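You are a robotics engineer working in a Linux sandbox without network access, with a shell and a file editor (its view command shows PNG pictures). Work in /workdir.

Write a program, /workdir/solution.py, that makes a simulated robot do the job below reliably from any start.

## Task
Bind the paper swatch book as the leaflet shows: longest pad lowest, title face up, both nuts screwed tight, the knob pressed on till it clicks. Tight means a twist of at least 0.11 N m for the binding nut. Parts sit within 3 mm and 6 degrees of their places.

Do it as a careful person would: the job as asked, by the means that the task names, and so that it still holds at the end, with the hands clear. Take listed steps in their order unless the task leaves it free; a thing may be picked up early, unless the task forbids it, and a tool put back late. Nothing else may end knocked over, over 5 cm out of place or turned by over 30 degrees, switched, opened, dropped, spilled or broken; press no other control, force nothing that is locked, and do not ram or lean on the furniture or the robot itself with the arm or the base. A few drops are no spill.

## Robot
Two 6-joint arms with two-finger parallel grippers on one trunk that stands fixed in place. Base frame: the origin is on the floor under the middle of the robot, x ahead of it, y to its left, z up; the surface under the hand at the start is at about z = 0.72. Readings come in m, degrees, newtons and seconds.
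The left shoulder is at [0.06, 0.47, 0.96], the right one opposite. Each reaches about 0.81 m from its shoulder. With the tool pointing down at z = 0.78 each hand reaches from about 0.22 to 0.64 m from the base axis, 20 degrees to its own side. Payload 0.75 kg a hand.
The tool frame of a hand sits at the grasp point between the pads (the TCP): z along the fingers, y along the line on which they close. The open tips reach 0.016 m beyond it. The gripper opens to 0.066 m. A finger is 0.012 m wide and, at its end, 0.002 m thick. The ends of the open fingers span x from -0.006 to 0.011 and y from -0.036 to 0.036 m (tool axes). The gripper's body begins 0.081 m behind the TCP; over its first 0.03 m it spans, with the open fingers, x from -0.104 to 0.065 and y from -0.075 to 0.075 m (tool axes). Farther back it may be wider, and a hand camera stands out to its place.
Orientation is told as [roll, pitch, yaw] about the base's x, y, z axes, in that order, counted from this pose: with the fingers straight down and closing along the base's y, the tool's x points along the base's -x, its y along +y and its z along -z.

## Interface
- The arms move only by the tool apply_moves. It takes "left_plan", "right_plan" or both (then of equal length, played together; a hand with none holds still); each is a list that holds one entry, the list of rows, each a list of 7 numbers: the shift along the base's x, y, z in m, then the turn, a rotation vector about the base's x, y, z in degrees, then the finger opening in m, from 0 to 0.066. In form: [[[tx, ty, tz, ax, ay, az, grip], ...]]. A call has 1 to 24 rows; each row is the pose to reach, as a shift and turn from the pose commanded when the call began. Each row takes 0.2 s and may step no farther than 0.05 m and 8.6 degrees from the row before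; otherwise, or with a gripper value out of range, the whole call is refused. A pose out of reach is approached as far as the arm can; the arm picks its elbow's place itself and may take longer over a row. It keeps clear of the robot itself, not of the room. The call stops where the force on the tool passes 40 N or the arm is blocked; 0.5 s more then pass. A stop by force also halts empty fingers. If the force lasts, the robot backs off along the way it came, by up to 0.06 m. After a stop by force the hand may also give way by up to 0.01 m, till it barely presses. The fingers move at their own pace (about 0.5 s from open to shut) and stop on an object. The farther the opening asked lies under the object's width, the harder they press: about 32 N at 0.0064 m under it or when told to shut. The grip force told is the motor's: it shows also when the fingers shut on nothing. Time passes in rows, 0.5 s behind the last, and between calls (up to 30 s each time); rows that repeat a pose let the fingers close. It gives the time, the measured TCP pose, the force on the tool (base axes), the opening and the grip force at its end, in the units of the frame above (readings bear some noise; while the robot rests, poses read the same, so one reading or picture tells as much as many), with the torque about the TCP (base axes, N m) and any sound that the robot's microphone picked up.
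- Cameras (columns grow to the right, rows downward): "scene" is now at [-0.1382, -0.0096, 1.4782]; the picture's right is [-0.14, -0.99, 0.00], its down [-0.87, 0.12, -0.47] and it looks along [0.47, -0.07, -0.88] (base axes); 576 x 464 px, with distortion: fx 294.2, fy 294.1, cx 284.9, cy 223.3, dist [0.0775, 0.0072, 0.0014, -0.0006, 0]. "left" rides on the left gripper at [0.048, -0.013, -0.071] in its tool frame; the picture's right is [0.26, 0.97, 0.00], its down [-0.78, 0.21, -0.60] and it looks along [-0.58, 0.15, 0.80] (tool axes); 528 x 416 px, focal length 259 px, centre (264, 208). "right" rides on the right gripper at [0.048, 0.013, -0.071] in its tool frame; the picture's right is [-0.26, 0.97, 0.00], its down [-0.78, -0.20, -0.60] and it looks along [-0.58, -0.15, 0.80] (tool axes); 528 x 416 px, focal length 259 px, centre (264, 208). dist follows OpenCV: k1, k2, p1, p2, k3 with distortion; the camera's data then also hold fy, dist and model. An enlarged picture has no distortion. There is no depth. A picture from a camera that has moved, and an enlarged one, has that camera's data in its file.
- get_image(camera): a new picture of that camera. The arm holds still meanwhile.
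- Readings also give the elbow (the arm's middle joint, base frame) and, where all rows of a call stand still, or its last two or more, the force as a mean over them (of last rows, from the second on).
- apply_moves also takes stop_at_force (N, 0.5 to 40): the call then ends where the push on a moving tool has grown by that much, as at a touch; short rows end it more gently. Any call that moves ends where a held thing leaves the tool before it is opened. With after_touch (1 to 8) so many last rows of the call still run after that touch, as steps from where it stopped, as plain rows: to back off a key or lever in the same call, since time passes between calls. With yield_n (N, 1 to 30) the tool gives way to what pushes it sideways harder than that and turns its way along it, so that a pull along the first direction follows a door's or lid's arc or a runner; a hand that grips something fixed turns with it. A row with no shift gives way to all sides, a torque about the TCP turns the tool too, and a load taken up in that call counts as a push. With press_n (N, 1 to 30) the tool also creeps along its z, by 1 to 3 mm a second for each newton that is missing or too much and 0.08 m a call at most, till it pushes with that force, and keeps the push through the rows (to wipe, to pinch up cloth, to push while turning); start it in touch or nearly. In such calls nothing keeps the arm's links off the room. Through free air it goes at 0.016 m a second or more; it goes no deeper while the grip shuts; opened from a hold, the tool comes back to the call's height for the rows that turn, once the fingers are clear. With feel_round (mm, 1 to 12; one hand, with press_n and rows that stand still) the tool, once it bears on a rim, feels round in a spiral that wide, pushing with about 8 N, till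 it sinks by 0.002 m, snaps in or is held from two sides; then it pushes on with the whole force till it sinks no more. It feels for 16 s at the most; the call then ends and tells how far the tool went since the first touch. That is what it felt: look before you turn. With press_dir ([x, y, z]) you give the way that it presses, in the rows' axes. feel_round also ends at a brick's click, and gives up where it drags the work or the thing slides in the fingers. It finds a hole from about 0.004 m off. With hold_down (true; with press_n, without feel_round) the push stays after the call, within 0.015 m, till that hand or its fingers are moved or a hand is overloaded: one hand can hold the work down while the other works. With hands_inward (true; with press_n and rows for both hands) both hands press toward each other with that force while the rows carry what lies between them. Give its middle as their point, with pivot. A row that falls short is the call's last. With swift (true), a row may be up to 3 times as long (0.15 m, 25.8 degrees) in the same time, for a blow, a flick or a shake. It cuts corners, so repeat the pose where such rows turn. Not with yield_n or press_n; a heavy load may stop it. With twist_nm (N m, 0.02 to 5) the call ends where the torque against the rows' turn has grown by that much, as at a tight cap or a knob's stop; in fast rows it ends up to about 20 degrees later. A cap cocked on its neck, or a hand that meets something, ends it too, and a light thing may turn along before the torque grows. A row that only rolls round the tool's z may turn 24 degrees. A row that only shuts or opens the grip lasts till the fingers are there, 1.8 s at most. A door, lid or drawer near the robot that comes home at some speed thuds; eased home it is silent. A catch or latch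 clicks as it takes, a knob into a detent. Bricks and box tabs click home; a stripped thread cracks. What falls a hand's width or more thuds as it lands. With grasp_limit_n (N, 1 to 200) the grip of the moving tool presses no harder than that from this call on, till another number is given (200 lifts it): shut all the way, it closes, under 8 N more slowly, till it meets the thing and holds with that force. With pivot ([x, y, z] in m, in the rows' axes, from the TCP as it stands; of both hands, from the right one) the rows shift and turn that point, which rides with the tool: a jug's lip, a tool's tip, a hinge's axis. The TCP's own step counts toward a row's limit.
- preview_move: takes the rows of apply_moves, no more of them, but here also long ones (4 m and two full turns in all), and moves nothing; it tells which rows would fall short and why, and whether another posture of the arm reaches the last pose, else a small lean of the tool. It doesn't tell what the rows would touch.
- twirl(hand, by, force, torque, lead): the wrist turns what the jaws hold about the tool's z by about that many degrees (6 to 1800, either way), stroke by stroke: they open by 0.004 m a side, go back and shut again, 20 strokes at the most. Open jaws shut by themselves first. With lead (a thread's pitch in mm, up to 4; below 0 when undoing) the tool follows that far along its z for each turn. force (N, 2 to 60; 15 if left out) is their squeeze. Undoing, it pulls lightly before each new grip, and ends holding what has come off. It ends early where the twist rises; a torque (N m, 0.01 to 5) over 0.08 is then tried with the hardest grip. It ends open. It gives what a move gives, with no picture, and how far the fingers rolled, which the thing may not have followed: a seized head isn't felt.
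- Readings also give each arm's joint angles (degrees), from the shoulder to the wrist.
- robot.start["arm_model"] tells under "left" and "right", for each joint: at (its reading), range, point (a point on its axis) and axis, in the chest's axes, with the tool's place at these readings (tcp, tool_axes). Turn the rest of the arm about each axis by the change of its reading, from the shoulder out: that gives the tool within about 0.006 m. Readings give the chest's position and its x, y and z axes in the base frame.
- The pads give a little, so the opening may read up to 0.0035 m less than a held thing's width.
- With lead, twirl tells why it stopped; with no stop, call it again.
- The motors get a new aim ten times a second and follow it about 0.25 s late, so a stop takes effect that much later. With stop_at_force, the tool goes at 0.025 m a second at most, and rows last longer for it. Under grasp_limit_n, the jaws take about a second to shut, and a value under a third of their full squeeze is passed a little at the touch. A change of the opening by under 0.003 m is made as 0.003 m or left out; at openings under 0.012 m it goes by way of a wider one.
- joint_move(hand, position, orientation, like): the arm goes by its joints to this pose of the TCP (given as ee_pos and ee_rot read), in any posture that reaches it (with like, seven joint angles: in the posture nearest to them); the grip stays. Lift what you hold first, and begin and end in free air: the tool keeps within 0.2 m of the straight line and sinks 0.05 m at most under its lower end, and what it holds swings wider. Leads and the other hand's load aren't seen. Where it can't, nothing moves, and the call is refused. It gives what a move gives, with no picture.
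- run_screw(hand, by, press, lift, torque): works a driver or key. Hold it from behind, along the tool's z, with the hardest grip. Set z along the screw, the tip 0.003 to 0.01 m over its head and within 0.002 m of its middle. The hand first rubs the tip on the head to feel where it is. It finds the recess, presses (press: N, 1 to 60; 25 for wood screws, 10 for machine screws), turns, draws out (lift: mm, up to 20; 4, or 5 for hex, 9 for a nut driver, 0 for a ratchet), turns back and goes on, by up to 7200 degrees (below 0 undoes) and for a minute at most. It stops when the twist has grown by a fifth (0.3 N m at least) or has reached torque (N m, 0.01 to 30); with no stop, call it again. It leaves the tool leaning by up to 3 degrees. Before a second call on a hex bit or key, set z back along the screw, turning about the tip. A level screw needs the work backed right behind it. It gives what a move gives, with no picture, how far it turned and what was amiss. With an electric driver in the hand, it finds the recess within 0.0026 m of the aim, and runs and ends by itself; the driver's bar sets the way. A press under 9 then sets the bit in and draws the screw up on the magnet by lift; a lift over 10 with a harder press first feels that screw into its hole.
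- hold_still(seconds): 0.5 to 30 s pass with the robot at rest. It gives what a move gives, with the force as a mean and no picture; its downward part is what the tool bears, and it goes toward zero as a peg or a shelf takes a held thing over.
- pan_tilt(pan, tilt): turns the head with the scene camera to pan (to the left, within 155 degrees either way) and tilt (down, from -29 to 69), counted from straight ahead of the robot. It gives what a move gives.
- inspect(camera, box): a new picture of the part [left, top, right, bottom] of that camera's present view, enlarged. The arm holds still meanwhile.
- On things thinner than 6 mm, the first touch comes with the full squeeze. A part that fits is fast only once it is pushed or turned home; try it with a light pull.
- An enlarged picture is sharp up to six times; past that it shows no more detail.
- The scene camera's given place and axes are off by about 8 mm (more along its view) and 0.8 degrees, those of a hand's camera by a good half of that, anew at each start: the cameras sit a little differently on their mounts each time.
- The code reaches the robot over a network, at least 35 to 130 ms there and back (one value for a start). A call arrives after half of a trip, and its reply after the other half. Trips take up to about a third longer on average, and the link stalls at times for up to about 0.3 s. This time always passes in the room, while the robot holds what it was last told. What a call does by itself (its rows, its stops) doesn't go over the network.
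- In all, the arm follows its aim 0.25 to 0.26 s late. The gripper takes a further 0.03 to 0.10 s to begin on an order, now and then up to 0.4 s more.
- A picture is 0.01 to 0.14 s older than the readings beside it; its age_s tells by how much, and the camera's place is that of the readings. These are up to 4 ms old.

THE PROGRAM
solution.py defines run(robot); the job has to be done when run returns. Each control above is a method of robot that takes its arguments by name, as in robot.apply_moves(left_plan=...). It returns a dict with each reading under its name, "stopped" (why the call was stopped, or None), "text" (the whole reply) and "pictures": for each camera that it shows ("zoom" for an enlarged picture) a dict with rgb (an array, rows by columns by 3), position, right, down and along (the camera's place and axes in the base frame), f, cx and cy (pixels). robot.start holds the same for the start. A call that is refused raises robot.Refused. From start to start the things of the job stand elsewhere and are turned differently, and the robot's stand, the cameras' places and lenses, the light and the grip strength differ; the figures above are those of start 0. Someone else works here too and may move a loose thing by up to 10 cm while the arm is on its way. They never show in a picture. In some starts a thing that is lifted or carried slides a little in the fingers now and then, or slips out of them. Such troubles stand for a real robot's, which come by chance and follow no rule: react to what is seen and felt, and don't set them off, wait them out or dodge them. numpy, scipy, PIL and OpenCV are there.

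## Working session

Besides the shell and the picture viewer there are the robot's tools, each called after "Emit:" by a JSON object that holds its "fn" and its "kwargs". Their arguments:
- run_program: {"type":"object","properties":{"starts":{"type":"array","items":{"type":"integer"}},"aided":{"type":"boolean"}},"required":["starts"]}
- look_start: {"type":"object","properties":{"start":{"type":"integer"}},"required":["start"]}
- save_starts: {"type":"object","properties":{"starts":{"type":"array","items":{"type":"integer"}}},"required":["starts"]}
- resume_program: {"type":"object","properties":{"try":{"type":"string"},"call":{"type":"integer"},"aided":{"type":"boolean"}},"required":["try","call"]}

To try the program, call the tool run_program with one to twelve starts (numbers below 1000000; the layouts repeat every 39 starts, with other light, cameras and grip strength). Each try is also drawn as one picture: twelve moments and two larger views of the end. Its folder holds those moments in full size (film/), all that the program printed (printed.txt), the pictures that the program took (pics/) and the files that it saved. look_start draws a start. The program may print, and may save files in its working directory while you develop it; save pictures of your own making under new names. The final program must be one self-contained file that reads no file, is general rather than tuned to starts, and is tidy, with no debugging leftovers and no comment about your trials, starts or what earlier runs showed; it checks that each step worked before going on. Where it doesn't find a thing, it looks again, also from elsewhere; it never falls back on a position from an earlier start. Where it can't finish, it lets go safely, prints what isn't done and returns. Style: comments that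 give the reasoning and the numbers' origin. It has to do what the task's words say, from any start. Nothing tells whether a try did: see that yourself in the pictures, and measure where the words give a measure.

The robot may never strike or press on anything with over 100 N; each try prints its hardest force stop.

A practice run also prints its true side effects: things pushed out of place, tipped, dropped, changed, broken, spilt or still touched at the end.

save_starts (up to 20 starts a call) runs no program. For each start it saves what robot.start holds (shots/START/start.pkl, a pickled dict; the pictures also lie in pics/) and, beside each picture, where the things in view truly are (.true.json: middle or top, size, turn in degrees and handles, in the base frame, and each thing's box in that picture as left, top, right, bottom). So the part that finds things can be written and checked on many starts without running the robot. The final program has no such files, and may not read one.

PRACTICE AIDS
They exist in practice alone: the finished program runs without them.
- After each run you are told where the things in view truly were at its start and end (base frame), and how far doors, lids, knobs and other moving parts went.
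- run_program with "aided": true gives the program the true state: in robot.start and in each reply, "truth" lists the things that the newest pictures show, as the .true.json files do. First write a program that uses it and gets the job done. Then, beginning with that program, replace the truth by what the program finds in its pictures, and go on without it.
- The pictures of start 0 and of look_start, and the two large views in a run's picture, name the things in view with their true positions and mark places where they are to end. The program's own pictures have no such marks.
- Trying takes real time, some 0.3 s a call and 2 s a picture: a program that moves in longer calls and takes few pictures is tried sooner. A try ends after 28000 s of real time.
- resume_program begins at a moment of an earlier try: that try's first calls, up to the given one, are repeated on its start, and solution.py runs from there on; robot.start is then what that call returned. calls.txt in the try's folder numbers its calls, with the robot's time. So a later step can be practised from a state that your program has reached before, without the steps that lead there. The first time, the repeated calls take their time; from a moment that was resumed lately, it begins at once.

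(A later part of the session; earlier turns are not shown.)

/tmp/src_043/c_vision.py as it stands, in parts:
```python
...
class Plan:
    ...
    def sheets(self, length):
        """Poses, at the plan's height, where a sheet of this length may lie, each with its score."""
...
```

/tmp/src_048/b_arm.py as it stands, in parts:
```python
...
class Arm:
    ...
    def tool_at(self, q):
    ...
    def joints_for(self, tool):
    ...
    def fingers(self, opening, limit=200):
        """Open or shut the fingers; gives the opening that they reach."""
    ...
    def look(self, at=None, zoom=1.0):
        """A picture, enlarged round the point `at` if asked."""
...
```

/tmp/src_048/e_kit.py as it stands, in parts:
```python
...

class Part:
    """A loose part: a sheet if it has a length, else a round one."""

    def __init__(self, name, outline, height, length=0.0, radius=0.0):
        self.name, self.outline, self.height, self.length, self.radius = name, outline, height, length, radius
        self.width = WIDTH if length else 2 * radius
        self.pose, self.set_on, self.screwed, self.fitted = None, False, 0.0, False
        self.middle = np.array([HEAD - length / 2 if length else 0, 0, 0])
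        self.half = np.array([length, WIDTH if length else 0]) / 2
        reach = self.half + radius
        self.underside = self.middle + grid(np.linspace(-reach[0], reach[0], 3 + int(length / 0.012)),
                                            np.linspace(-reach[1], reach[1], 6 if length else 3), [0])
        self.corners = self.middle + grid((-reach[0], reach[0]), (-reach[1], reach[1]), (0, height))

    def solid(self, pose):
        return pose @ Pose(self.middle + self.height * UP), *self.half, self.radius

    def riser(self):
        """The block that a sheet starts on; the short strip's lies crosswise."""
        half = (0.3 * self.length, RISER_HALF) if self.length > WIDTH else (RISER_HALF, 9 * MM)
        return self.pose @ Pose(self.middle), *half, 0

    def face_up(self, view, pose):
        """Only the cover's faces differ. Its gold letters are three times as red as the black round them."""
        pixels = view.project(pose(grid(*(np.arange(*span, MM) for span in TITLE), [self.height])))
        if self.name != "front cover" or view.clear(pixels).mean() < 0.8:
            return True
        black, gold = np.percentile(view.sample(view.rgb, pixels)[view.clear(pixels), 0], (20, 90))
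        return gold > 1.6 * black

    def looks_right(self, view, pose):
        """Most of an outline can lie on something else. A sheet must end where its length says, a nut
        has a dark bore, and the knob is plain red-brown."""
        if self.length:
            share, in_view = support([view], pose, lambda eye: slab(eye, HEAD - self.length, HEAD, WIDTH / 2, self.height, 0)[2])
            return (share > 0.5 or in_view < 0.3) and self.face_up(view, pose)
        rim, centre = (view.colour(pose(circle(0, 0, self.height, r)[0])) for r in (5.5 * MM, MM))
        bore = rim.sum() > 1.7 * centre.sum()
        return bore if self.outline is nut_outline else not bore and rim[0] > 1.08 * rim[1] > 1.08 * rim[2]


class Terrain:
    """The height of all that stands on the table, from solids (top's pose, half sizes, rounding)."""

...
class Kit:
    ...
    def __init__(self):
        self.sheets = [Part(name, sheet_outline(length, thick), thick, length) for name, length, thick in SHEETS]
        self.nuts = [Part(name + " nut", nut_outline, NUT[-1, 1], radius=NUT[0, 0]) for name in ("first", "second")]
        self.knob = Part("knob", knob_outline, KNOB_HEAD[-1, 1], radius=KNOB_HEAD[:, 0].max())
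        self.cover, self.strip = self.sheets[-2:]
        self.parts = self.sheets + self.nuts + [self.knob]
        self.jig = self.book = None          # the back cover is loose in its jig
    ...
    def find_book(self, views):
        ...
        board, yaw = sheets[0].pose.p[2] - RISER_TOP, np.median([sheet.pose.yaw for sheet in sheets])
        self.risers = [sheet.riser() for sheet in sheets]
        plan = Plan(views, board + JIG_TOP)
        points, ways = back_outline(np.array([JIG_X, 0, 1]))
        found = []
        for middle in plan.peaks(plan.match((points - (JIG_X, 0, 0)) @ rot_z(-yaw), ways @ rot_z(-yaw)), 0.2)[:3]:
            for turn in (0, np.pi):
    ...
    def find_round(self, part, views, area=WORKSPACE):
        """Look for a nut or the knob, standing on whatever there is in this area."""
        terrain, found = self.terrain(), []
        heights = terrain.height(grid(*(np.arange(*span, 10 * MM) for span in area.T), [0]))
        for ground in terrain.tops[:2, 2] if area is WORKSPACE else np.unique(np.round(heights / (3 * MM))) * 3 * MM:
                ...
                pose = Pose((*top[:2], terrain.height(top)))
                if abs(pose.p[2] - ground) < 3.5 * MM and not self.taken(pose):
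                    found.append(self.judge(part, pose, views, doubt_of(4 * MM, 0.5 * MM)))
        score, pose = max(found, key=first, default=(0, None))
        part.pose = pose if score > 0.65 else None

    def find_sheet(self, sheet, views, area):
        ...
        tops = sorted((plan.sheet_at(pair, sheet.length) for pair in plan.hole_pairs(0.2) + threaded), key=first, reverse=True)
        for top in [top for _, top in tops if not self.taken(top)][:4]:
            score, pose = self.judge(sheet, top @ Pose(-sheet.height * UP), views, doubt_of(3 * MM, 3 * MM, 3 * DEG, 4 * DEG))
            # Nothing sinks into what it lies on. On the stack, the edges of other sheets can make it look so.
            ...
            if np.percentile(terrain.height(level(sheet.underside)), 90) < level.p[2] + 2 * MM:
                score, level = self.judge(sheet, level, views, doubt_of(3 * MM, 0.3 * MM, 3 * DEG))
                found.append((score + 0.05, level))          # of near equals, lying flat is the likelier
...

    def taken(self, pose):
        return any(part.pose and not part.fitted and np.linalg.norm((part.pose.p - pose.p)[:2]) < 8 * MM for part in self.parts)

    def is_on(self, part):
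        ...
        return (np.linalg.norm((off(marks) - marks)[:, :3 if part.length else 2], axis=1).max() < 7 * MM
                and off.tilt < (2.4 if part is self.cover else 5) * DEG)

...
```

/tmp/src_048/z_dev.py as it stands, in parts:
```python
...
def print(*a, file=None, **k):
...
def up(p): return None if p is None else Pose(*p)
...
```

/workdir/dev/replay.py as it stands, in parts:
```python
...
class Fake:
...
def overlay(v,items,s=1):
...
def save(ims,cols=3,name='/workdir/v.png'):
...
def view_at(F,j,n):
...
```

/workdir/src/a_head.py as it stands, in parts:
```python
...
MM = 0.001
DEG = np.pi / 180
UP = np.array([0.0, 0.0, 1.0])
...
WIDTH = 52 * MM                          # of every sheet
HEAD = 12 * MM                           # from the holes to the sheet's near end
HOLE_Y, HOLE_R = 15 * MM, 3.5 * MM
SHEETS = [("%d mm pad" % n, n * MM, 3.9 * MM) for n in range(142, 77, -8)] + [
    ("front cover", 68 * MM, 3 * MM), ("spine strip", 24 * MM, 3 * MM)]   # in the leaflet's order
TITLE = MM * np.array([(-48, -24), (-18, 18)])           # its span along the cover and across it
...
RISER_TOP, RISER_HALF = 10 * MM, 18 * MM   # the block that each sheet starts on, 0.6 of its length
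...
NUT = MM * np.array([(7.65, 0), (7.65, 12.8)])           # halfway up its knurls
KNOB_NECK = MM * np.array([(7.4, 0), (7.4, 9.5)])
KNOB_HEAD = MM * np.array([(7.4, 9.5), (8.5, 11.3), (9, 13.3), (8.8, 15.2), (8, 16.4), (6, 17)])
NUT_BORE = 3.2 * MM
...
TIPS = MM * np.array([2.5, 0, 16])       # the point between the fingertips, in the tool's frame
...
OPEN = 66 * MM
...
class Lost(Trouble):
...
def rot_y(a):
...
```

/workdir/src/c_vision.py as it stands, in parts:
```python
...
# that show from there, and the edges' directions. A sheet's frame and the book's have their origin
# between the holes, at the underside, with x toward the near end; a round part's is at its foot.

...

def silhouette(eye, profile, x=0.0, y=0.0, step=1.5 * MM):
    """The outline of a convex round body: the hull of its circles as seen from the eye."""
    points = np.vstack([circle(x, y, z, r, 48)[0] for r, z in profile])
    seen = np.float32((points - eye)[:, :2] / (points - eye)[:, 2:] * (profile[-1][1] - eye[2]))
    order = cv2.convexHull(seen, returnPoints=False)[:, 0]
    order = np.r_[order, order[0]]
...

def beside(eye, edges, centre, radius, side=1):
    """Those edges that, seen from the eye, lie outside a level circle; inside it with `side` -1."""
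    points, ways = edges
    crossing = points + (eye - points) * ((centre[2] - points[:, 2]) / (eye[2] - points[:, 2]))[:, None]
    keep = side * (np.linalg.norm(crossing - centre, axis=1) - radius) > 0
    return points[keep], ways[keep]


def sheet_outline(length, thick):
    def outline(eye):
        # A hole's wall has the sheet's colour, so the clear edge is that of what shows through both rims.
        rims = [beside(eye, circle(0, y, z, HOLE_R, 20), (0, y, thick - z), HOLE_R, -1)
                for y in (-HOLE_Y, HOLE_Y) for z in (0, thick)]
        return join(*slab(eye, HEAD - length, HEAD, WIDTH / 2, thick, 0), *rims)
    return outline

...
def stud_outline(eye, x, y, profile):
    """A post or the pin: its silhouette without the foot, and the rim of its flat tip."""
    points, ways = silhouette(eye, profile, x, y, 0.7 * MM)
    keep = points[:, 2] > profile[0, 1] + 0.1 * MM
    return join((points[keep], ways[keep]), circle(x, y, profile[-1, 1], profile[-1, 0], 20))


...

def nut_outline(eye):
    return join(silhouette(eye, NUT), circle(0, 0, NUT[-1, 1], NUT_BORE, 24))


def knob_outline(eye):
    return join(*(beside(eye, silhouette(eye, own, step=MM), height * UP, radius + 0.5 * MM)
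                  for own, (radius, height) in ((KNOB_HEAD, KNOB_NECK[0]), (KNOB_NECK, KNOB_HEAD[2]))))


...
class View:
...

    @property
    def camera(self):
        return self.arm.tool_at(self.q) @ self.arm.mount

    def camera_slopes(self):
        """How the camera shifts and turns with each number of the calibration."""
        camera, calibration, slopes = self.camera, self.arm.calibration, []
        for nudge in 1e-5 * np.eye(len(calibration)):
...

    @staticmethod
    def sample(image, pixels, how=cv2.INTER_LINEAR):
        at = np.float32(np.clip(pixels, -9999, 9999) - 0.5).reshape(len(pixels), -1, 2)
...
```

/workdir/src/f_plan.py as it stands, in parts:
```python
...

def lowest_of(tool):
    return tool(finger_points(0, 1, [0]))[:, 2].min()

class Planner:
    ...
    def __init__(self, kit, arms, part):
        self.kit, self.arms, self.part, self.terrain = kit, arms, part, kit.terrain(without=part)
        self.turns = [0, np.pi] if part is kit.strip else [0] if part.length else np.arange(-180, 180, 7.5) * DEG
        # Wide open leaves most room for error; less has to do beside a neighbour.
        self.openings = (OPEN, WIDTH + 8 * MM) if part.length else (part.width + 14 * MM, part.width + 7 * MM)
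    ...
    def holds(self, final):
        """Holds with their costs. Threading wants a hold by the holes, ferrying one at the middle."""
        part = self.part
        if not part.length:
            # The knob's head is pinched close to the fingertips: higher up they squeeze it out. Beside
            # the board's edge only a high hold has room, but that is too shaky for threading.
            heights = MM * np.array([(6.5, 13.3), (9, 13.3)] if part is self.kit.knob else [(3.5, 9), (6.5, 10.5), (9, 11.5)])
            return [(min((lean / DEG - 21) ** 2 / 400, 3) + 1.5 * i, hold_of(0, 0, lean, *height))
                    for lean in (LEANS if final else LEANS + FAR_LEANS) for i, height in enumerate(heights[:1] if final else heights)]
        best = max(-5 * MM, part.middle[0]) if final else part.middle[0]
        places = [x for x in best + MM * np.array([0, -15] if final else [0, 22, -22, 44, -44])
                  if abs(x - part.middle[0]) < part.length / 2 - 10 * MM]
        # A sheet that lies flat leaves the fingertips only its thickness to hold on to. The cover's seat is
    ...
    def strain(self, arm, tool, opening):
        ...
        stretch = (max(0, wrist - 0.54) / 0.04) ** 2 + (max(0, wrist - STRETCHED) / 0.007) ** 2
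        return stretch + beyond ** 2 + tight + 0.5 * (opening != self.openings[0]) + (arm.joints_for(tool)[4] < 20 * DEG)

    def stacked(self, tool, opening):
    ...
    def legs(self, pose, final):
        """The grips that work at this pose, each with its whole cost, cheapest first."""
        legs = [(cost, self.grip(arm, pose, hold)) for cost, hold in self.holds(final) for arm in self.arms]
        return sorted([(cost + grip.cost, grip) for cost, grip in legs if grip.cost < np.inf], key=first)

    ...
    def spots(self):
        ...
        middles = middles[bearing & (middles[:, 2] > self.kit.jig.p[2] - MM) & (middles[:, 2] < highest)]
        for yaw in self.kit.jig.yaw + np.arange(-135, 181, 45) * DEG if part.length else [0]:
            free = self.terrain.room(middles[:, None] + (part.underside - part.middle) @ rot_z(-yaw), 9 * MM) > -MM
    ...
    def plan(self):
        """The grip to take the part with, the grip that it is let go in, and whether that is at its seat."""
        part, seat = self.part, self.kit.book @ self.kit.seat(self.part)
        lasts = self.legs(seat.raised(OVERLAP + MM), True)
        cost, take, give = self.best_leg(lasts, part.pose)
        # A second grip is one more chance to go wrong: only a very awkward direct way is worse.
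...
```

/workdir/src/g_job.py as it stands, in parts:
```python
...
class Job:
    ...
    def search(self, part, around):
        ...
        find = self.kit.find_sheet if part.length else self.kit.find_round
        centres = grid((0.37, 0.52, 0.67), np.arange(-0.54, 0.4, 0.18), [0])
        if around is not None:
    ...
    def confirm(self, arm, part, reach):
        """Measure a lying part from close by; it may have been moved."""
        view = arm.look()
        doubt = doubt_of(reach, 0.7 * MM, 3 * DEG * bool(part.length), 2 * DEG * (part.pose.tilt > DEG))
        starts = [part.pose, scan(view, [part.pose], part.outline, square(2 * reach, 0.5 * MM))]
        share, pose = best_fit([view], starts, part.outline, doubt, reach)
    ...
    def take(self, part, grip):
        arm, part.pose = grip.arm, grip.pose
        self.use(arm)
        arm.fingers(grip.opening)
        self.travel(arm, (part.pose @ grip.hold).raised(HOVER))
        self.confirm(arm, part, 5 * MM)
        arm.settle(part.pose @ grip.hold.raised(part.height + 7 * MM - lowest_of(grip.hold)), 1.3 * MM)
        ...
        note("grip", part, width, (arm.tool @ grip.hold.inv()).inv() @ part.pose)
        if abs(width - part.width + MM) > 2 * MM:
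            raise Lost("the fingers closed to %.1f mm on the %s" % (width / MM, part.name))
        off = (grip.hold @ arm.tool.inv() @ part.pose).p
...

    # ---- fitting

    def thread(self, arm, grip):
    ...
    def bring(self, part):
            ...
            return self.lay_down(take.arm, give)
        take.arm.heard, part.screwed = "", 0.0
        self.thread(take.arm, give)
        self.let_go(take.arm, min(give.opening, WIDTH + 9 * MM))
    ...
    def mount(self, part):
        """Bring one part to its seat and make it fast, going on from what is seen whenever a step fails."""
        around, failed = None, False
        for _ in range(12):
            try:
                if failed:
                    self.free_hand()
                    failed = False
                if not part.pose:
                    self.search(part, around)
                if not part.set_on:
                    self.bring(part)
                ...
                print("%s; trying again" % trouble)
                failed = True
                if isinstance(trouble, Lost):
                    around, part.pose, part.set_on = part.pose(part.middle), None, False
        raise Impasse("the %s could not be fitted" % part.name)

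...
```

View /workdir/v.png

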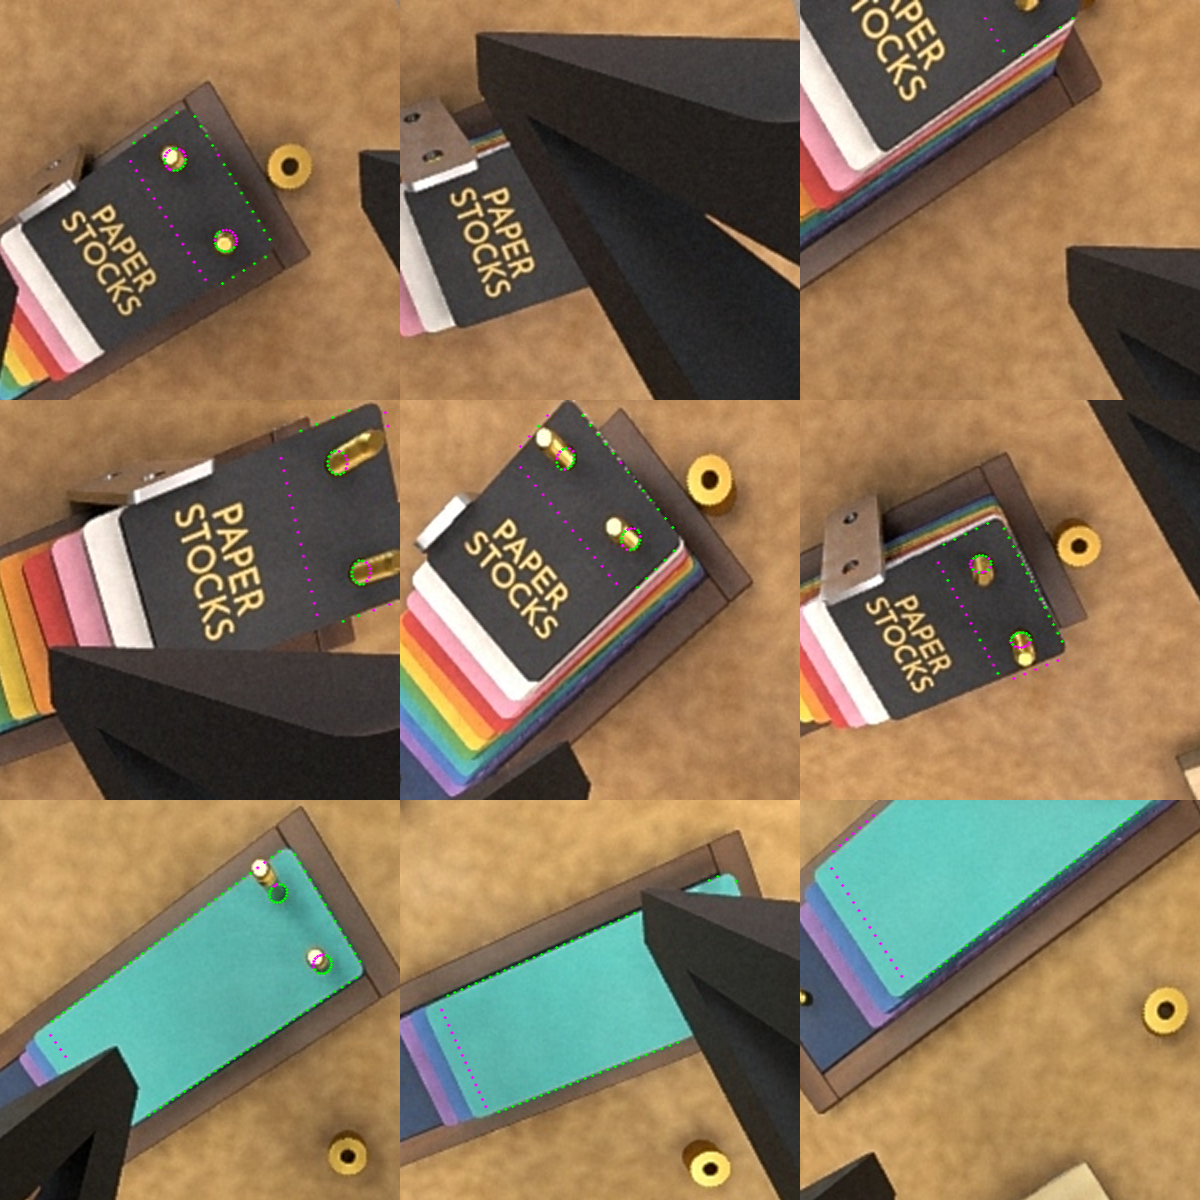

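```bash
cd /workdir; python3 - <<'E'
def sub(p,*pairs):
    s=open(p).read()
    for a,b in pairs:
        assert s.count(a)==1,(p,a,s.count(a))
        s=s.replace(a,b)
    open(p,'w').write(s)
sub('src/c_vision.py',
('''def silhouette(eye, profile, x=0.0, y=0.0, step=1.5 * MM):
    """The outline of a convex round body: the hull of its circles as seen from the eye."""
    points = np.vstack([circle(x, y, z, r, 48)[0] for r, z in profile])
    seen = np.float32((points - eye)[:, :2] / (points - eye)[:, 2:] * (profile[-1][1] - eye[2]))
''','''def rims(profile):
    return np.vstack([circle(0, 0, z, r, 48)[0] for r, z in profile])


def seen_from(eye, points, z):
    """Where the lines of sight through these points cross the level z."""
    return np.float32(eye[:2] + (points - eye)[:, :2] / (points - eye)[:, 2:] * (z - eye[2]))


def silhouette(eye, profile, stance, step):
    """The outline of a convex round body: the hull of its circles as seen from the eye."""
    points = stance(rims(profile))
    seen = seen_from(eye, points, points[:, 2].max())
'''),
('''def beside(eye, edges, centre, radius, side=1):
    """Those edges that, seen from the eye, lie outside a level circle; inside it with `side` -1."""
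    points, ways = edges
    crossing = points + (eye - points) * ((centre[2] - points[:, 2]) / (eye[2] - points[:, 2]))[:, None]
    keep = side * (np.linalg.norm(crossing - centre, axis=1) - radius) > 0
    return points[keep], ways[keep]
''','''def only(edges, keep):
    return edges[0][keep], edges[1][keep]
'''),
('''        rims = [beside(eye, circle(0, y, z, HOLE_R, 20), (0, y, thick - z), HOLE_R, -1)
                for y in (-HOLE_Y, HOLE_Y) for z in (0, thick)]
        return join(*slab(eye, HEAD - length, HEAD, WIDTH / 2, thick, 0), *rims)
''','''        holes = [only(rim, np.linalg.norm(seen_from(eye, rim[0], thick - z) - (0, y), axis=1) < HOLE_R)
                 for y in (-HOLE_Y, HOLE_Y) for z in (0, thick) for rim in [circle(0, y, z, HOLE_R, 20)]]
        return join(*slab(eye, HEAD - length, HEAD, WIDTH / 2, thick, 0), *holes)
'''),
('''    points, ways = silhouette(eye, profile, x, y, 0.7 * MM)
    keep = points[:, 2] > profile[0, 1] + 0.1 * MM
    return join((points[keep], ways[keep]), circle(x, y, profile[-1, 1], profile[-1, 0], 20))
''','''    edges = silhouette(eye, profile, Pose((x, y, 0)), 0.7 * MM)
    return join(only(edges, edges[0][:, 2] > profile[0, 1] + 0.1 * MM), circle(x, y, profile[-1, 1], profile[-1, 0], 20))
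'''),
('''def nut_outline(eye):
    return join(silhouette(eye, NUT), circle(0, 0, NUT[-1, 1], NUT_BORE, 24))


def knob_outline(eye):
    return join(*(beside(eye, silhouette(eye, own, step=MM), height * UP, radius + 0.5 * MM)
                  for own, (radius, height) in ((KNOB_HEAD, KNOB_NECK[0]), (KNOB_NECK, KNOB_HEAD[2]))))
''','''def nut_outline(eye, stance=Pose()):
    edges = silhouette(eye, NUT, stance, 1.5 * MM)
    return edges if stance.tilt else join(edges, circle(0, 0, NUT[-1, 1], NUT_BORE, 24))


def knob_outline(eye, stance):
    """Head and neck have the same colour, so each shows only where it stands out from the other."""
    bodies = [silhouette(eye, profile, stance, MM) for profile in (KNOB_HEAD, KNOB_NECK)]
    seen = [seen_from(eye, points, KNOB_NECK[-1, 1]) for points, _ in bodies]
    return join(*(only(edges, [cv2.pointPolygonTest(other, point, True) < -0.4 * MM for point in own])
                  for edges, own, other in zip(bodies, seen, seen[::-1])))
'''),
('''# between the holes, at the underside, with x toward the near end; a round part's is at its foot.''',
 '''# between the holes, at the underside, with x toward the near end. A round part's is on the ground
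# under its middle; its `stance` there tells whether it stands on its foot or has fallen over.'''),
)
s=open('src/e_kit.py').read()
a=s.index('class Part:'); b=s.index('class Terrain:')
s=s[:a]+'''class Part:
    """A loose part: a sheet if it has a length, else a round one."""

    def __init__(self, name, height, length=0.0, radius=0.0):
        self.name, self.height, self.length, self.radius = name, height, length, radius
        self.width = WIDTH if length else 2 * radius
        self.pose, self.set_on, self.screwed, self.fitted = None, False, 0.0, False
        self.tipped = 0.0                    # how far a round part's axis leans from upright, toward its frame's x
        self.tried = []                      # the tool poses in which it was reached for
        self.middle = np.array([HEAD - length / 2 if length else 0, 0, 0])
        self.half = np.array([length, WIDTH if length else 0]) / 2
        reach = self.half + radius
        self.underside = self.middle + grid(np.linspace(-reach[0], reach[0], 3 + int(length / 0.012)),
                                            np.linspace(-reach[1], reach[1], 6 if length else 3), [0])
        self.corners = self.middle + grid((-reach[0], reach[0]), (-reach[1], reach[1]), (0, height))

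    def solid(self, pose):
        return pose @ Pose(self.middle + self.height * UP), *self.half, self.radius

    def face_up(self, view, pose):
        """Only the cover's faces differ. Its gold letters are three times as red as the black round them."""
        pixels = view.project(pose(grid(*(np.arange(*span, MM) for span in TITLE), [self.height])))
        if self.name != "front cover" or view.clear(pixels).mean() < 0.8:
            return True
        black, gold = np.percentile(view.sample(view.rgb, pixels)[view.clear(pixels), 0], (20, 90))
        return gold > 1.6 * black

    def best_views(self, views, pose, in_view=0.6):
        """The nearest few that look down on it and show this much of it."""
        views = [view for view in views if unit(view.camera.p - pose.p)[2] > 0.55 and support([view], pose, self.outline)[1] > in_view]
        return sorted(views, key=lambda view: np.linalg.norm(view.camera.p - pose.p))[:4]

    def judge(self, views, pose, doubt):
        """The outline fitted to its best views from this pose on, and its support there."""
        best = self.best_views(views, pose)
        if not best:
            return 0, pose
        pose = fit(best, pose, self.outline, doubt)
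        fits = {view: fit([view], pose, self.outline, np.minimum(doubt, doubt_of(MM, 0, DEG)), MM)
                for view in best + self.best_views(views, pose, 0.3)}
        return self.complete(fits) * np.median([support([view], fits[view], self.outline)[0] * self.looks_right(view, fits[view])
                                                for view in best]), pose

    def complete(self, fits):
        return True


class Sheet(Part):
    def __init__(self, name, length, thick):
        super().__init__(name, thick, length)
        self.outline = sheet_outline(length, thick)
        self.tint = self.below = None        # its colour, and the sheet that goes on before it

    def riser(self):
        """The block that a sheet starts on; the short strip's lies crosswise."""
        half = (0.3 * self.length, RISER_HALF) if self.length > WIDTH else (RISER_HALF, 9 * MM)
        return self.pose @ Pose(self.middle), *half, 0

    def tint_in(self, view, pose):
        """The colour of its face, whatever the light's strength."""
        colour = np.log(view.colour(pose(0.2 * self.middle + 0.8 * self.underside + self.height * UP)) + 4)
        return colour - colour.mean()

    def looks_right(self, view, pose):
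        """Seen aslant, the stack's top pad can pass for the next one in all but its colour."""
        if self.below is None or self.tint is None or self.below.tint is None:
            return self.face_up(view, pose)
        own, other = (np.linalg.norm(self.tint_in(view, pose) - sheet.tint) for sheet in (self, self.below))
        return own < other

    def complete(self, fits):
        """The sides fit any sheet, so both ends have to show where its length says."""
        for end in (2, 3):
            share, in_view = np.transpose([support([view], pose, lambda eye: slab(eye, HEAD - self.length, HEAD, WIDTH / 2, self.height, 0)[end])
                                           for view, pose in fits.items()])
            if share @ in_view < 0.4 * in_view.sum():
                return False
        return True


class Round(Part):
    """A nut or the knob. `falls` are the leans of its axis at which it can also come to rest."""

    def __init__(self, name, profile, shape, falls):
        super().__init__(name, profile[-1, 1], radius=profile[:, 0].max())
        self.profile, self.shape, self.falls = profile, shape, falls
        self.stance = Pose()

    def tip(self, angle):
        points = rims(self.profile) @ rot_y(-angle)
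        self.tipped, self.height = angle, np.ptp(points[:, 2])
        self.stance = Pose((-np.sin(angle) * self.profile[-1, 1] / 2, 0, -points[:, 2].min()), rot_y(angle))

    def outline(self, eye):
        return self.shape(eye, self.stance)

    def looks_right(self, view, pose):
        """A nut is brass and the knob red-brown; the bore shows dark where it points up."""
        on_end = abs(np.sin(self.tipped)) < 0.5
        rim, centre = (view.colour(pose(circle(0, 0, self.height / (2 - on_end), r)[0])) for r in (5.5 * MM, MM))
        bore = rim.sum() > 1.7 * centre.sum()
        if self.shape is nut_outline:
            return bore if on_end else rim[2] < 0.5 * rim[1]
        return rim[0] > 1.08 * rim[1] > 1.08 * rim[2] and (not on_end or bore == bool(self.tipped))


'''+s[b:]
a=s.index('    @staticmethod\n    def judge'); s=s[:a].rstrip()+'\n'
open('src/e_kit.py','w').write(s)
sub('src/e_kit.py',
('''        self.sheets = [Part(name, sheet_outline(length, thick), thick, length) for name, length, thick in SHEETS]
        self.nuts = [Part(name + " nut", nut_outline, NUT[-1, 1], radius=NUT[0, 0]) for name in ("first", "second")]
        self.knob = Part("knob", knob_outline, KNOB_HEAD[-1, 1], radius=KNOB_HEAD[:, 0].max())
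        self.cover, self.strip = self.sheets[-2:]
''','''        self.sheets = [Sheet(*sizes) for sizes in SHEETS]
        self.nuts = [Round(name + " nut", NUT, nut_outline, [90 * DEG]) for name in ("first", "second")]
        self.knob = Round("knob", np.vstack([KNOB_NECK, KNOB_HEAD]), knob_outline, [83 * DEG, np.pi])
        *pads, self.cover, self.strip = self.sheets
        for lower, upper in zip(pads, pads[1:]):
            upper.below = lower
'''),
('''        self.risers = [sheet.riser() for sheet in sheets]
''','''        self.risers = [sheet.riser() for sheet in sheets]
        for sheet in sheets:
            for view in sheet.best_views(views, sheet.pose)[:1]:
                sheet.tint = sheet.tint_in(view, sheet.pose)
'''),
('''        """Look for a nut or the knob, standing on whatever there is in this area."""
        terrain, found = self.terrain(), []
''','''        """Look for a nut or the knob on whatever there is in this area, standing or fallen over."""
        terrain, found = self.terrain(), []
'''),
('''                if abs(pose.p[2] - ground) < 3.5 * MM and not self.taken(pose):
                    found.append(self.judge(part, pose, views, doubt_of(4 * MM, 0.5 * MM)))
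        score, pose = max(found, key=first, default=(0, None))
        part.pose = pose if score > 0.65 else None
''','''                if abs(pose.p[2] - ground) > 3.5 * MM or self.taken(part, pose):
                    continue
                part.tip(0)
                found.append((*part.judge(views, pose, doubt_of(4 * MM, 0.5 * MM)), 0))
                for angle, view in itertools.product(part.falls, part.best_views(views, pose)[:1]):
                    part.tip(angle)
                    turns = [pose @ Pose(R=rot_z(yaw)) for yaw in np.arange(0, 360, 15) * DEG]
                    score, fallen = part.judge(views, scan(view, turns, part.outline, square(6 * MM, 0.5 * MM)), doubt_of(2 * MM, 0.5 * MM, 8 * DEG))
                    found.append((score - 0.05, fallen, angle))      # of near equals, standing is the likelier
        self.found = found
        score, pose, angle = max(found, key=first, default=(0, None, 0))
        part.pose = pose if score > 0.65 else None
        part.tip(angle)
'''),
('if not self.taken(top)][:4]','if not self.taken(sheet, top)][:4]'),
('self.judge(sheet, top @ Pose(-sheet.height * UP), views, ','sheet.judge(views, top @ Pose(-sheet.height * UP), '),
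('self.judge(sheet, level, views, ','sheet.judge(views, level, '),
('''    def taken(self, pose):
        return any(part.pose and not part.fitted and np.linalg.norm((part.pose.p - pose.p)[:2]) < 8 * MM for part in self.parts)
''','''    def taken(self, part, pose):
        """Whether another loose part of its kind is known to lie there."""
        return any(other.pose and not other.fitted and np.linalg.norm((other.pose.p - pose.p)[:2]) < 8 * MM
                   for other in self.parts if type(other) is type(part))
'''),
('''                and off.tilt < (2.4 if part is self.cover else 5) * DEG)''','''                and off.tilt + part.tipped < (2.4 if part is self.cover else 5) * DEG)'''),
)
E
cat > dev/t57.py <<'E'
exec(open('/workdir/dev/replay.py').read())
CASES=[('048_start4',971,'knob'),('048_start5',851,'nut'),('048_start6',595,'nut'),('048_start8',542,'nut'),('048_start10',562,'nut'),('048_start12',1034,'knob'),('044_start19',1075,'knob')]
ims=[]
for d,n0,nm in CASES:
    F=Fake(d); N=F.L[0]['notes']
    n0=[n for n in range(n0-5,len(F.L)) if 'on purpose' in str(F.L[n]['reply'].get('stopped'))][0]
    j=at(F,n0); p0=j.active.tool(TIPS)
    T=[t for e in F.L[n0+1:] for t in e['reply'].get('truth',[]) if nm in t['name']]
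    t=min(T,key=lambda t:(t.get('tilt',0)<20,np.linalg.norm(np.array(t['centre'])-p0))); c=np.array(t['centre'])
    print(d,c*1e3,t.get('tilt'),t.get('turn'))
    S=[n for n,tag,_ in N if n>n0 and tag=='search']; done=False
    for n1 in S[:int(sys.argv[1])]:
        j=at(F,n1); k=j.kit; part=[p for p in k.parts if not p.fitted][0]; part.pose=None
        cnt=[int(l.split()[-1]) for l in open('/workdir/runs/'+d+'/notes.txt') if l.startswith('%d search'%n1)][0]
        ns=[n for n in range(n1-60,n1+1) if F.L[n]['fn']=='get_image'][-cnt:] if cnt else []
        V=[view_at(F,at(F,n,sn=n1),n) for n in ns]
        if not V: continue
        ctr=np.mean([(v.arm.tool_at(v.q)(TIPS)) for v in V],axis=0)[:2]+(0.04,0); t0=time.time()
        k.find_round(part,V,ctr+[[-.16],[.16]])
        print('  ',n1,cnt,'%.0fs'%(time.time()-t0),[('%.2f'%s,np.round((p.p-c)[:2]*1e3).tolist(),int(p.yaw/DEG),int(a/DEG)) for s,p,a in sorted(k.found,key=first,reverse=True)[:3]],flush=True)
        if part.pose and not done:
            done=True; row=[]
            for v in part.best_views(V,part.pose)[:3]:
                u=np.clip(np.int32(v.project(part.pose.p+.008*UP)),30,v.size-30)*5; row.append(overlay(v,[(part.pose,part.outline)],5)[u[1]-150:u[1]+150,u[0]-150:u[0]+150]); print('     ',v.colour(part.pose(circle(0,0,part.height/2,5.5*MM)[0])))
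            ims+=[cv2.resize(r,(200,200),interpolation=cv2.INTER_AREA) for r in row]+[np.zeros((200,200,3),np.uint8)]*(3-len(row))
save(ims,6)
E
python3 dev/t57.py 3
```

```text
048_start4 [322. -63. 743.] 82 None
   982 3 8s [('0.83', [-5.0, 2.0], 62, 83), ('0.82', [-5.0, 2.0], 62, 83), ('0.55', [47.0, -27.0], -86, 83)]
      [80.5 55.  42. ]
      [84.5 59.5 45. ]
   988 6 14s [('0.85', [-5.0, 2.0], 63, 83), ('0.85', [-5.0, 2.0], 63, 83), ('0.56', [100.0, -11.0], 93, 83)]
   994 3 7s [('0.87', [-4.0, 2.0], 62, 83), ('0.86', [-4.0, 2.0], 62, 83), ('0.49', [147.0, 25.0], 9, 83)]
048_start5 [505. -11. 737.] 90 None
   863 3 3s [('0.71', [-6.0, 2.0], 64, 90), ('0.65', [-6.0, 2.0], -114, 90), ('0.00', [-4.0, 4.0], 0, 0)]
      [172.5 132.   45. ]
      [209.  179.5  96.5]
      [130.5  93.5  27. ]
   869 6 4s [('0.72', [-6.0, 3.0], 61, 90), ('0.68', [-6.0, 2.0], -116, 90), ('0.00', [-5.0, 5.0], 0, 0)]
   875 3 3s [('0.74', [-6.0, 2.0], -115, 90), ('0.73', [-5.0, 2.0], 63, 90), ('0.00', [-5.0, 4.0], 0, 0)]
048_start6 [ 694. -100.  728.] 90 None
   607 3 2s [('0.00', [-210.0, 6.0], 0, 0), ('0.00', [-152.0, -159.0], 0, 0), ('0.00', [-189.0, -144.0], 0, 0)]
   613 6 3s [('0.00', [-149.0, -159.0], 0, 0), ('0.00', [-152.0, -159.0], 0, 0), ('0.00', [-168.0, 96.0], 0, 0)]
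   619 3 3s [('0.00', [-171.0, -236.0], 0, 0), ('0.00', [-197.0, -228.0], 0, 0), ('0.00', [-197.0, -246.0], 0, 0)]
048_start8 [442.  -9. 737.] 90 None
   553 3 2s [('0.56', [1.0, -2.0], 16, 90), ('0.00', [2.0, -1.0], 0, 0), ('0.00', [-71.0, -176.0], 0, 0)]
   559 6 2s [('0.55', [2.0, -3.0], 14, 90), ('0.00', [4.0, -3.0], 0, 0), ('0.00', [-55.0, 138.0], 0, 0)]
   565 3 3s [('0.74', [3.0, -2.0], -178, 90), ('0.15', [25.0, -77.0], 0, 0), ('0.15', [25.0, -76.0], 0, 0)]
      [140.5 103.   37. ]
      [138.  98.  34.]
      [153.5 112.   36.5]
048_start10 [ 458. -108.  737.] 90 None
   574 3 2s [('0.74', [-1.0, 1.0], 1, 90), ('0.74', [-1.0, 1.0], 1, 90), ('0.00', [145.0, -11.0], 0, 0)]
      [120.   85.5  25.5]
      [109.5  73.5  18. ]
   580 6 3s [('0.61', [-1.0, 0.0], 0, 90), ('0.00', [1.0, 1.0], 0, 0), ('0.00', [65.0, 55.0], 0, 0)]
   586 3 3s [('0.56', [-2.0, 1.0], -169, 90), ('0.56', [-2.0, 1.0], -169, 90), ('0.00', [1.0, 1.0], 0, 0)]
048_start12 [511. -51. 737.] 80 None
   1045 3 6s [('0.95', [3.0, 2.0], -33, 83), ('0.63', [10.0, -3.0], 0, 0), ('0.58', [-1.0, -142.0], -177, 83)]
      [72.  51.  36.5]
      [80.  62.  49.5]
   1051 6 6s [('0.95', [3.0, 1.0], -34, 83), ('0.95', [3.0, 1.0], -34, 83), ('0.51', [9.0, -3.0], 0, 0)]
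   1057 3 3s [('0.91', [3.0, 1.0], -32, 83), ('0.56', [3.0, 2.0], -129, 83), ('0.54', [2.0, -0.0], 0, 0)]
044_start19 [ 300. -129.  737.] 180 None
   1084 3 7s [('0.95', [0.0, -0.0], 112, 180), ('0.60', [124.0, 44.0], 0, 0), ('0.60', [124.0, 44.0], 0, 0)]
      [121.  93.  76.]
      [74.5 50.5 36.5]
      [67.5 45.5 33.5]
   1090 6 11s [('0.94', [0.0, -0.0], 115, 180), ('0.94', [0.0, -0.0], -35, 180), ('0.60', [124.0, 44.0], 0, 0)]
   1096 3 6s [('0.95', [-0.0, -0.0], -38, 180), ('0.59', [171.0, 87.0], 168, 83), ('0.44', [73.0, 73.0], 90, 83)]
```

View /workdir/v.png

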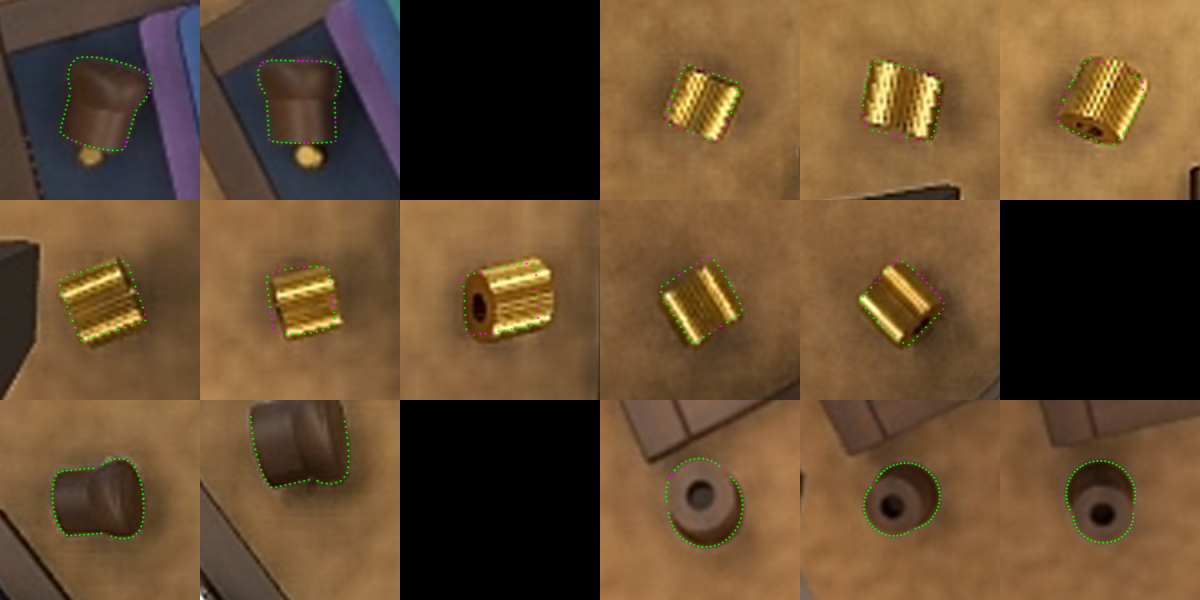

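```bash
cd /workdir; python3 - <<'E'
def sub(p,*pairs):
    s=open(p).read()
    for a,b in pairs:
        assert s.count(a)==1,(p,a,s.count(a))
        s=s.replace(a,b)
    open(p,'w').write(s)
sub('src/c_vision.py',
('''    edges = silhouette(eye, NUT, stance, 1.5 * MM)
    return edges if stance.tilt else join(edges, circle(0, 0, NUT[-1, 1], NUT_BORE, 24))
''','''    """Standing, a nut shows its bore. On its side, its knurls glint in stripes that tell the way of its axis."""
    knurls = [line(*stance(np.c_[-NUT[:, 0], (y, y), NUT[:, 1] + (MM, -MM)]), 1.5 * MM) for y in (-2 * MM, 0, 2 * MM)]
    return join(silhouette(eye, NUT, stance, 1.5 * MM), *(knurls if stance.tilt else [circle(0, 0, NUT[-1, 1], NUT_BORE, 24)]))
'''))
E
sed -i "s/^CASES=.*/CASES=[('048_start5',851,'nut'),('048_start8',542,'nut'),('048_start10',562,'nut')]/; s/ if part.pose and not done:/ if part.pose:/" dev/t57.py; python3 dev/t57.py 4 | grep -v '^      '
```

```text
048_start5 [505. -11. 737.] 90 None
   863 3 4s [('0.61', [-6.0, 2.0], 149, 90), ('0.61', [-6.0, 1.0], -29, 90), ('0.00', [-4.0, 4.0], 0, 0)]
   869 6 5s [('0.59', [-5.0, 3.0], 150, 90), ('0.59', [-6.0, 1.0], -29, 90), ('0.00', [-5.0, 5.0], 0, 0)]
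   875 3 4s [('0.71', [-6.0, 3.0], 150, 90), ('0.63', [-6.0, 1.0], 150, 90), ('0.00', [-5.0, 4.0], 0, 0)]
   881 3 3s [('0.24', [-7.0, 1.0], 150, 90), ('0.00', [192.0, 162.0], 0, 0), ('0.00', [215.0, 35.0], 0, 0)]
048_start8 [442.  -9. 737.] 90 None
   553 3 3s [('0.78', [1.0, -2.0], -84, 90), ('0.00', [2.0, -1.0], 0, 0), ('0.00', [-71.0, -176.0], 0, 0)]
   559 6 3s [('0.79', [2.0, -2.0], 97, 90), ('0.00', [4.0, -3.0], 0, 0), ('0.00', [-55.0, 138.0], 0, 0)]
   565 3 3s [('0.80', [2.0, -2.0], -86, 90), ('0.15', [25.0, -77.0], 0, 0), ('0.15', [25.0, -76.0], 0, 0)]
   576 3 5s [('0.15', [29.0, -93.0], 0, 0), ('0.00', [55.0, -297.0], 0, 0), ('0.00', [-66.0, -209.0], 0, 0)]
048_start10 [ 458. -108.  737.] 90 None
   574 3 4s [('0.65', [2.0, 0.0], -92, 90), ('0.27', [-2.0, 0.0], -87, 90), ('0.00', [145.0, -11.0], 0, 0)]
   580 6 5s [('0.62', [2.0, 0.0], -89, 90), ('0.00', [1.0, 1.0], 0, 0), ('0.00', [65.0, 55.0], 0, 0)]
   586 3 5s [('0.63', [-7.0, 1.0], -93, 90), ('0.62', [-1.0, 0.0], -90, 90), ('0.00', [1.0, 1.0], 0, 0)]
   592 3 3s [('0.62', [-4.0, -1.0], -88, 90), ('0.50', [-84.0, -87.0], -93, 90), ('0.50', [-84.0, -87.0], -92, 90)]
```

View /workdir/v.png

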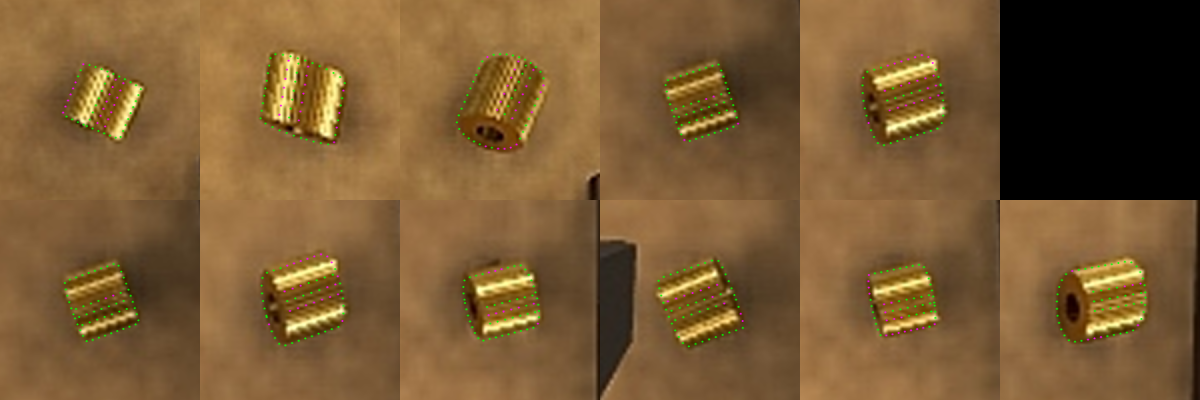

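```bash
cd /workdir; cat > dev/sub.py <<'E'
def sub(p,*pairs):
    s=open('/workdir/src/'+p).read()
    for a,b in pairs:
        assert s.count(a)==1,(p,a,s.count(a))
        s=s.replace(a,b)
    open('/workdir/src/'+p,'w').write(s)
E
python3 - <<'E'
exec(open('/workdir/dev/sub.py').read())
sub('e_kit.py',
('''                    found.append((score - 0.05, fallen, angle))      # of near equals, standing is the likelier
''','''                    found.append((score + 0.05 * (part in self.nuts), fallen, angle))     # glints blur a nut's sides
'''),
('''    def solid(self, pose):
''','''    @property
    def on_end(self):
        """Whether it is round and its axis points up or down, so that its turn does not matter."""
        return not self.length and abs(np.sin(self.tipped)) < 0.7

    def solid(self, pose):
'''),
('''        on_end = abs(np.sin(self.tipped)) < 0.5
        rim, centre = (view.colour(pose(circle(0, 0, self.height / (2 - on_end), r)[0])) for r in (5.5 * MM, MM))
''','''        rim, centre = (view.colour(pose(circle(0, 0, self.height / (2 - self.on_end), r)[0])) for r in (5.5 * MM, MM))
'''),
('return bore if on_end else','return bore if self.on_end else'),
('(not on_end or bore','(not self.on_end or bore'),
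)
sub('f_plan.py',
('''def lowest_of(tool):
''','''def swing_of(hold):
    """How far the hand can swing over from this hold, away from x, till it leans as far as it may."""
    return np.arcsin(-hold.R[0, 2]) + (max(FAR_LEANS) if hold.R[0, 0] > 0 else -min(FAR_LEANS))


def lowest_of(tool):
'''),
('''        self.turns = [0, np.pi] if part is kit.strip else [0] if part.length else np.arange(-180, 180, 7.5) * DEG
''','''        self.turns = np.arange(-180, 180, 7.5) * DEG if part.on_end else [0, np.pi] if part in (kit.strip, *kit.nuts) else [0]
'''),
('''        part = self.part
        if not part.length:
            # The knob's head''','''        part = self.part
        if part.tipped:
            # After a swing of 60 degrees or more, a fallen part does the rest of a quarter turn by itself.
            x, _, z = part.stance(UP * (6.4 if part in self.kit.nuts else 4 if part.on_end else 13) * MM)
            holds = [((lean / DEG - 21) ** 2 / 2000, hold_of(x, heading, lean, z - 6 * MM, z))
                     for heading in (0, np.pi) for lean in LEANS + FAR_LEANS]
            return [(cost + final * (swing_of(hold) / DEG - 80) ** 2 / 150, hold) for cost, hold in holds
                    if not final or swing_of(hold) > 59 * DEG]
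        if not part.length:
            # The knob's head'''),
('''        return stretch + beyond ** 2 + tight + 0.5 * (opening != self.openings[0]) + (arm.joints_for(tool)[4] < 20 * DEG)
''','''        # Where a grip has come to nothing, something unknown may be in its way.
        again = sum(np.linalg.norm(tool(TIPS) - old(TIPS)) < 6 * MM and np.linalg.norm(tool.R - old.R) < 0.3 for old in self.part.tried)
        return stretch + beyond ** 2 + tight + 3 * again + 0.5 * (opening != self.openings[0]) + (arm.joints_for(tool)[4] < 20 * DEG)
'''),
('''        """The grips that work at this pose, each with its whole cost, cheapest first."""
        legs = [(cost, self.grip(arm, pose, hold)) for cost, hold in self.holds(final) for arm in self.arms]
''','''        """The grips that work at this pose, if one is given, each with its whole cost, cheapest first."""
        legs = [(cost, self.grip(arm, pose, hold) if pose else Grip(0, arm, pose, hold, OPEN))
                for cost, hold in self.holds(final) for arm in self.arms]
'''),
('''        for yaw in self.kit.jig.yaw + np.arange(-135, 181, 45) * DEG if part.length else [0]:''',
 '''        for yaw in [0] if part.on_end else self.kit.jig.yaw + np.arange(-135, 181, 45) * DEG:'''),
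('''        """The grip to take the part with, the grip that it is let go in, and whether that is at its seat."""
        part, seat = self.part, self.kit.book @ self.kit.seat(self.part)
        lasts = self.legs(seat.raised(OVERLAP + MM), True)
''','''        """The grip to take the part with, the grip that it is let go in, and whether it is more than a ferry."""
        part, seat = self.part, self.kit.book @ self.kit.seat(self.part)
        lasts = self.legs(None if part.tipped else seat.raised(OVERLAP + MM), True)
'''),
)
sub('g_job.py',
('''        view = arm.look()
        doubt = doubt_of(reach, 0.7 * MM, 3 * DEG * bool(part.length), 2 * DEG * (part.pose.tilt > DEG))
''','''        view = arm.look(part.pose.p, 2.5 if part.tipped else 1)
        doubt = doubt_of(reach, 0.7 * MM, 3 * DEG * (not part.on_end), 2 * DEG * (part.pose.tilt > DEG))
'''),
('''        arm, part.pose = grip.arm, grip.pose
        self.use(arm)
        arm.fingers(grip.opening)
''','''        arm, part.pose = grip.arm, grip.pose
        part.tried.append(grip.pose @ grip.hold)
        self.use(arm)
        arm.fingers(grip.opening)
'''),
('''        if abs(width - part.width + MM) > 2 * MM:
            raise Lost("the fingers closed''','''        if abs(width - part.width + MM) > (4 if part.tipped else 2) * MM:        # a fallen knob may be held by its neck
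            raise Lost("the fingers closed'''),
('''    # ---- fitting
''','''    def upend(self, arm):
        """Set a fallen part down with the hand leaning the other way, and see how it has come to rest."""
        part = arm.part
        body = arm.held @ part.stance
        part.tip(max(part.tipped - swing_of(arm.held.inv()), 0))
        arm.held = body @ part.stance.inv()
        self.lay_down(arm, Planner(self.kit, self.arms, part).aside(arm))
        self.search(part, part.pose.p)

    # ---- fitting
'''),
('''        centres = grid((0.37''','''        part.pose, centres = None, grid((0.37'''),
('''        take.arm.heard, part.screwed = "", 0.0
''','''        if part.tipped:
            return self.upend(take.arm)
        take.arm.heard, part.screwed = "", 0.0
'''),
('''        around, failed = None, False
        for _ in range(12):
            try:
                if failed:
                    self.free_hand()
                    failed = False
                if not part.pose:
                    self.search(part, around)
''','''        failure = None
        for _ in range(14):
            try:
                if failure:
                    self.free_hand()
                if not part.pose or isinstance(failure, Lost) or (failure and not part.set_on):
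                    self.search(part, part.pose and part.pose(part.middle))
                failure = None
'''),
('''                failed = True
                if isinstance(trouble, Lost):
                    around, part.pose, part.set_on = part.pose(part.middle), None, False
''','''                failure = trouble
'''),
)
E
grep -n "def search" -A18 src/g_job.py
```

```text
87:    def search(self, part, around):
88-        """Find a part anew: where it was, from more and more sides, then all over the table."""
89-        find = self.kit.find_sheet if part.length else self.kit.find_round
90-        part.pose, centres = None, grid((0.37, 0.52, 0.67), np.arange(-0.54, 0.4, 0.18), [0])
91-        if around is not None:
92-            centres = [around] + sorted(centres, key=lambda centre: np.linalg.norm(centre - around))
93-        for centre in centres:
94-            views = []
95-            for offsets in SIDES if centre is around else SIDES[:1]:
96-                views += [view for offset in offsets for view in self.look_at(centre + (*offset, 0))]
97-                find(part, views, centre[:2] + [[-0.16], [0.16]])
98-                note("search", part, part.pose, len(views))
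99-                if part.pose:
100-                    part.set_on = self.kit.is_on(part)
101-                    return
102-        raise Impasse("the %s was not found" % part.name)
103-
104-    def confirm(self, arm, part, reach):
105-        """Measure a lying part from close by; it may have been moved."""
```

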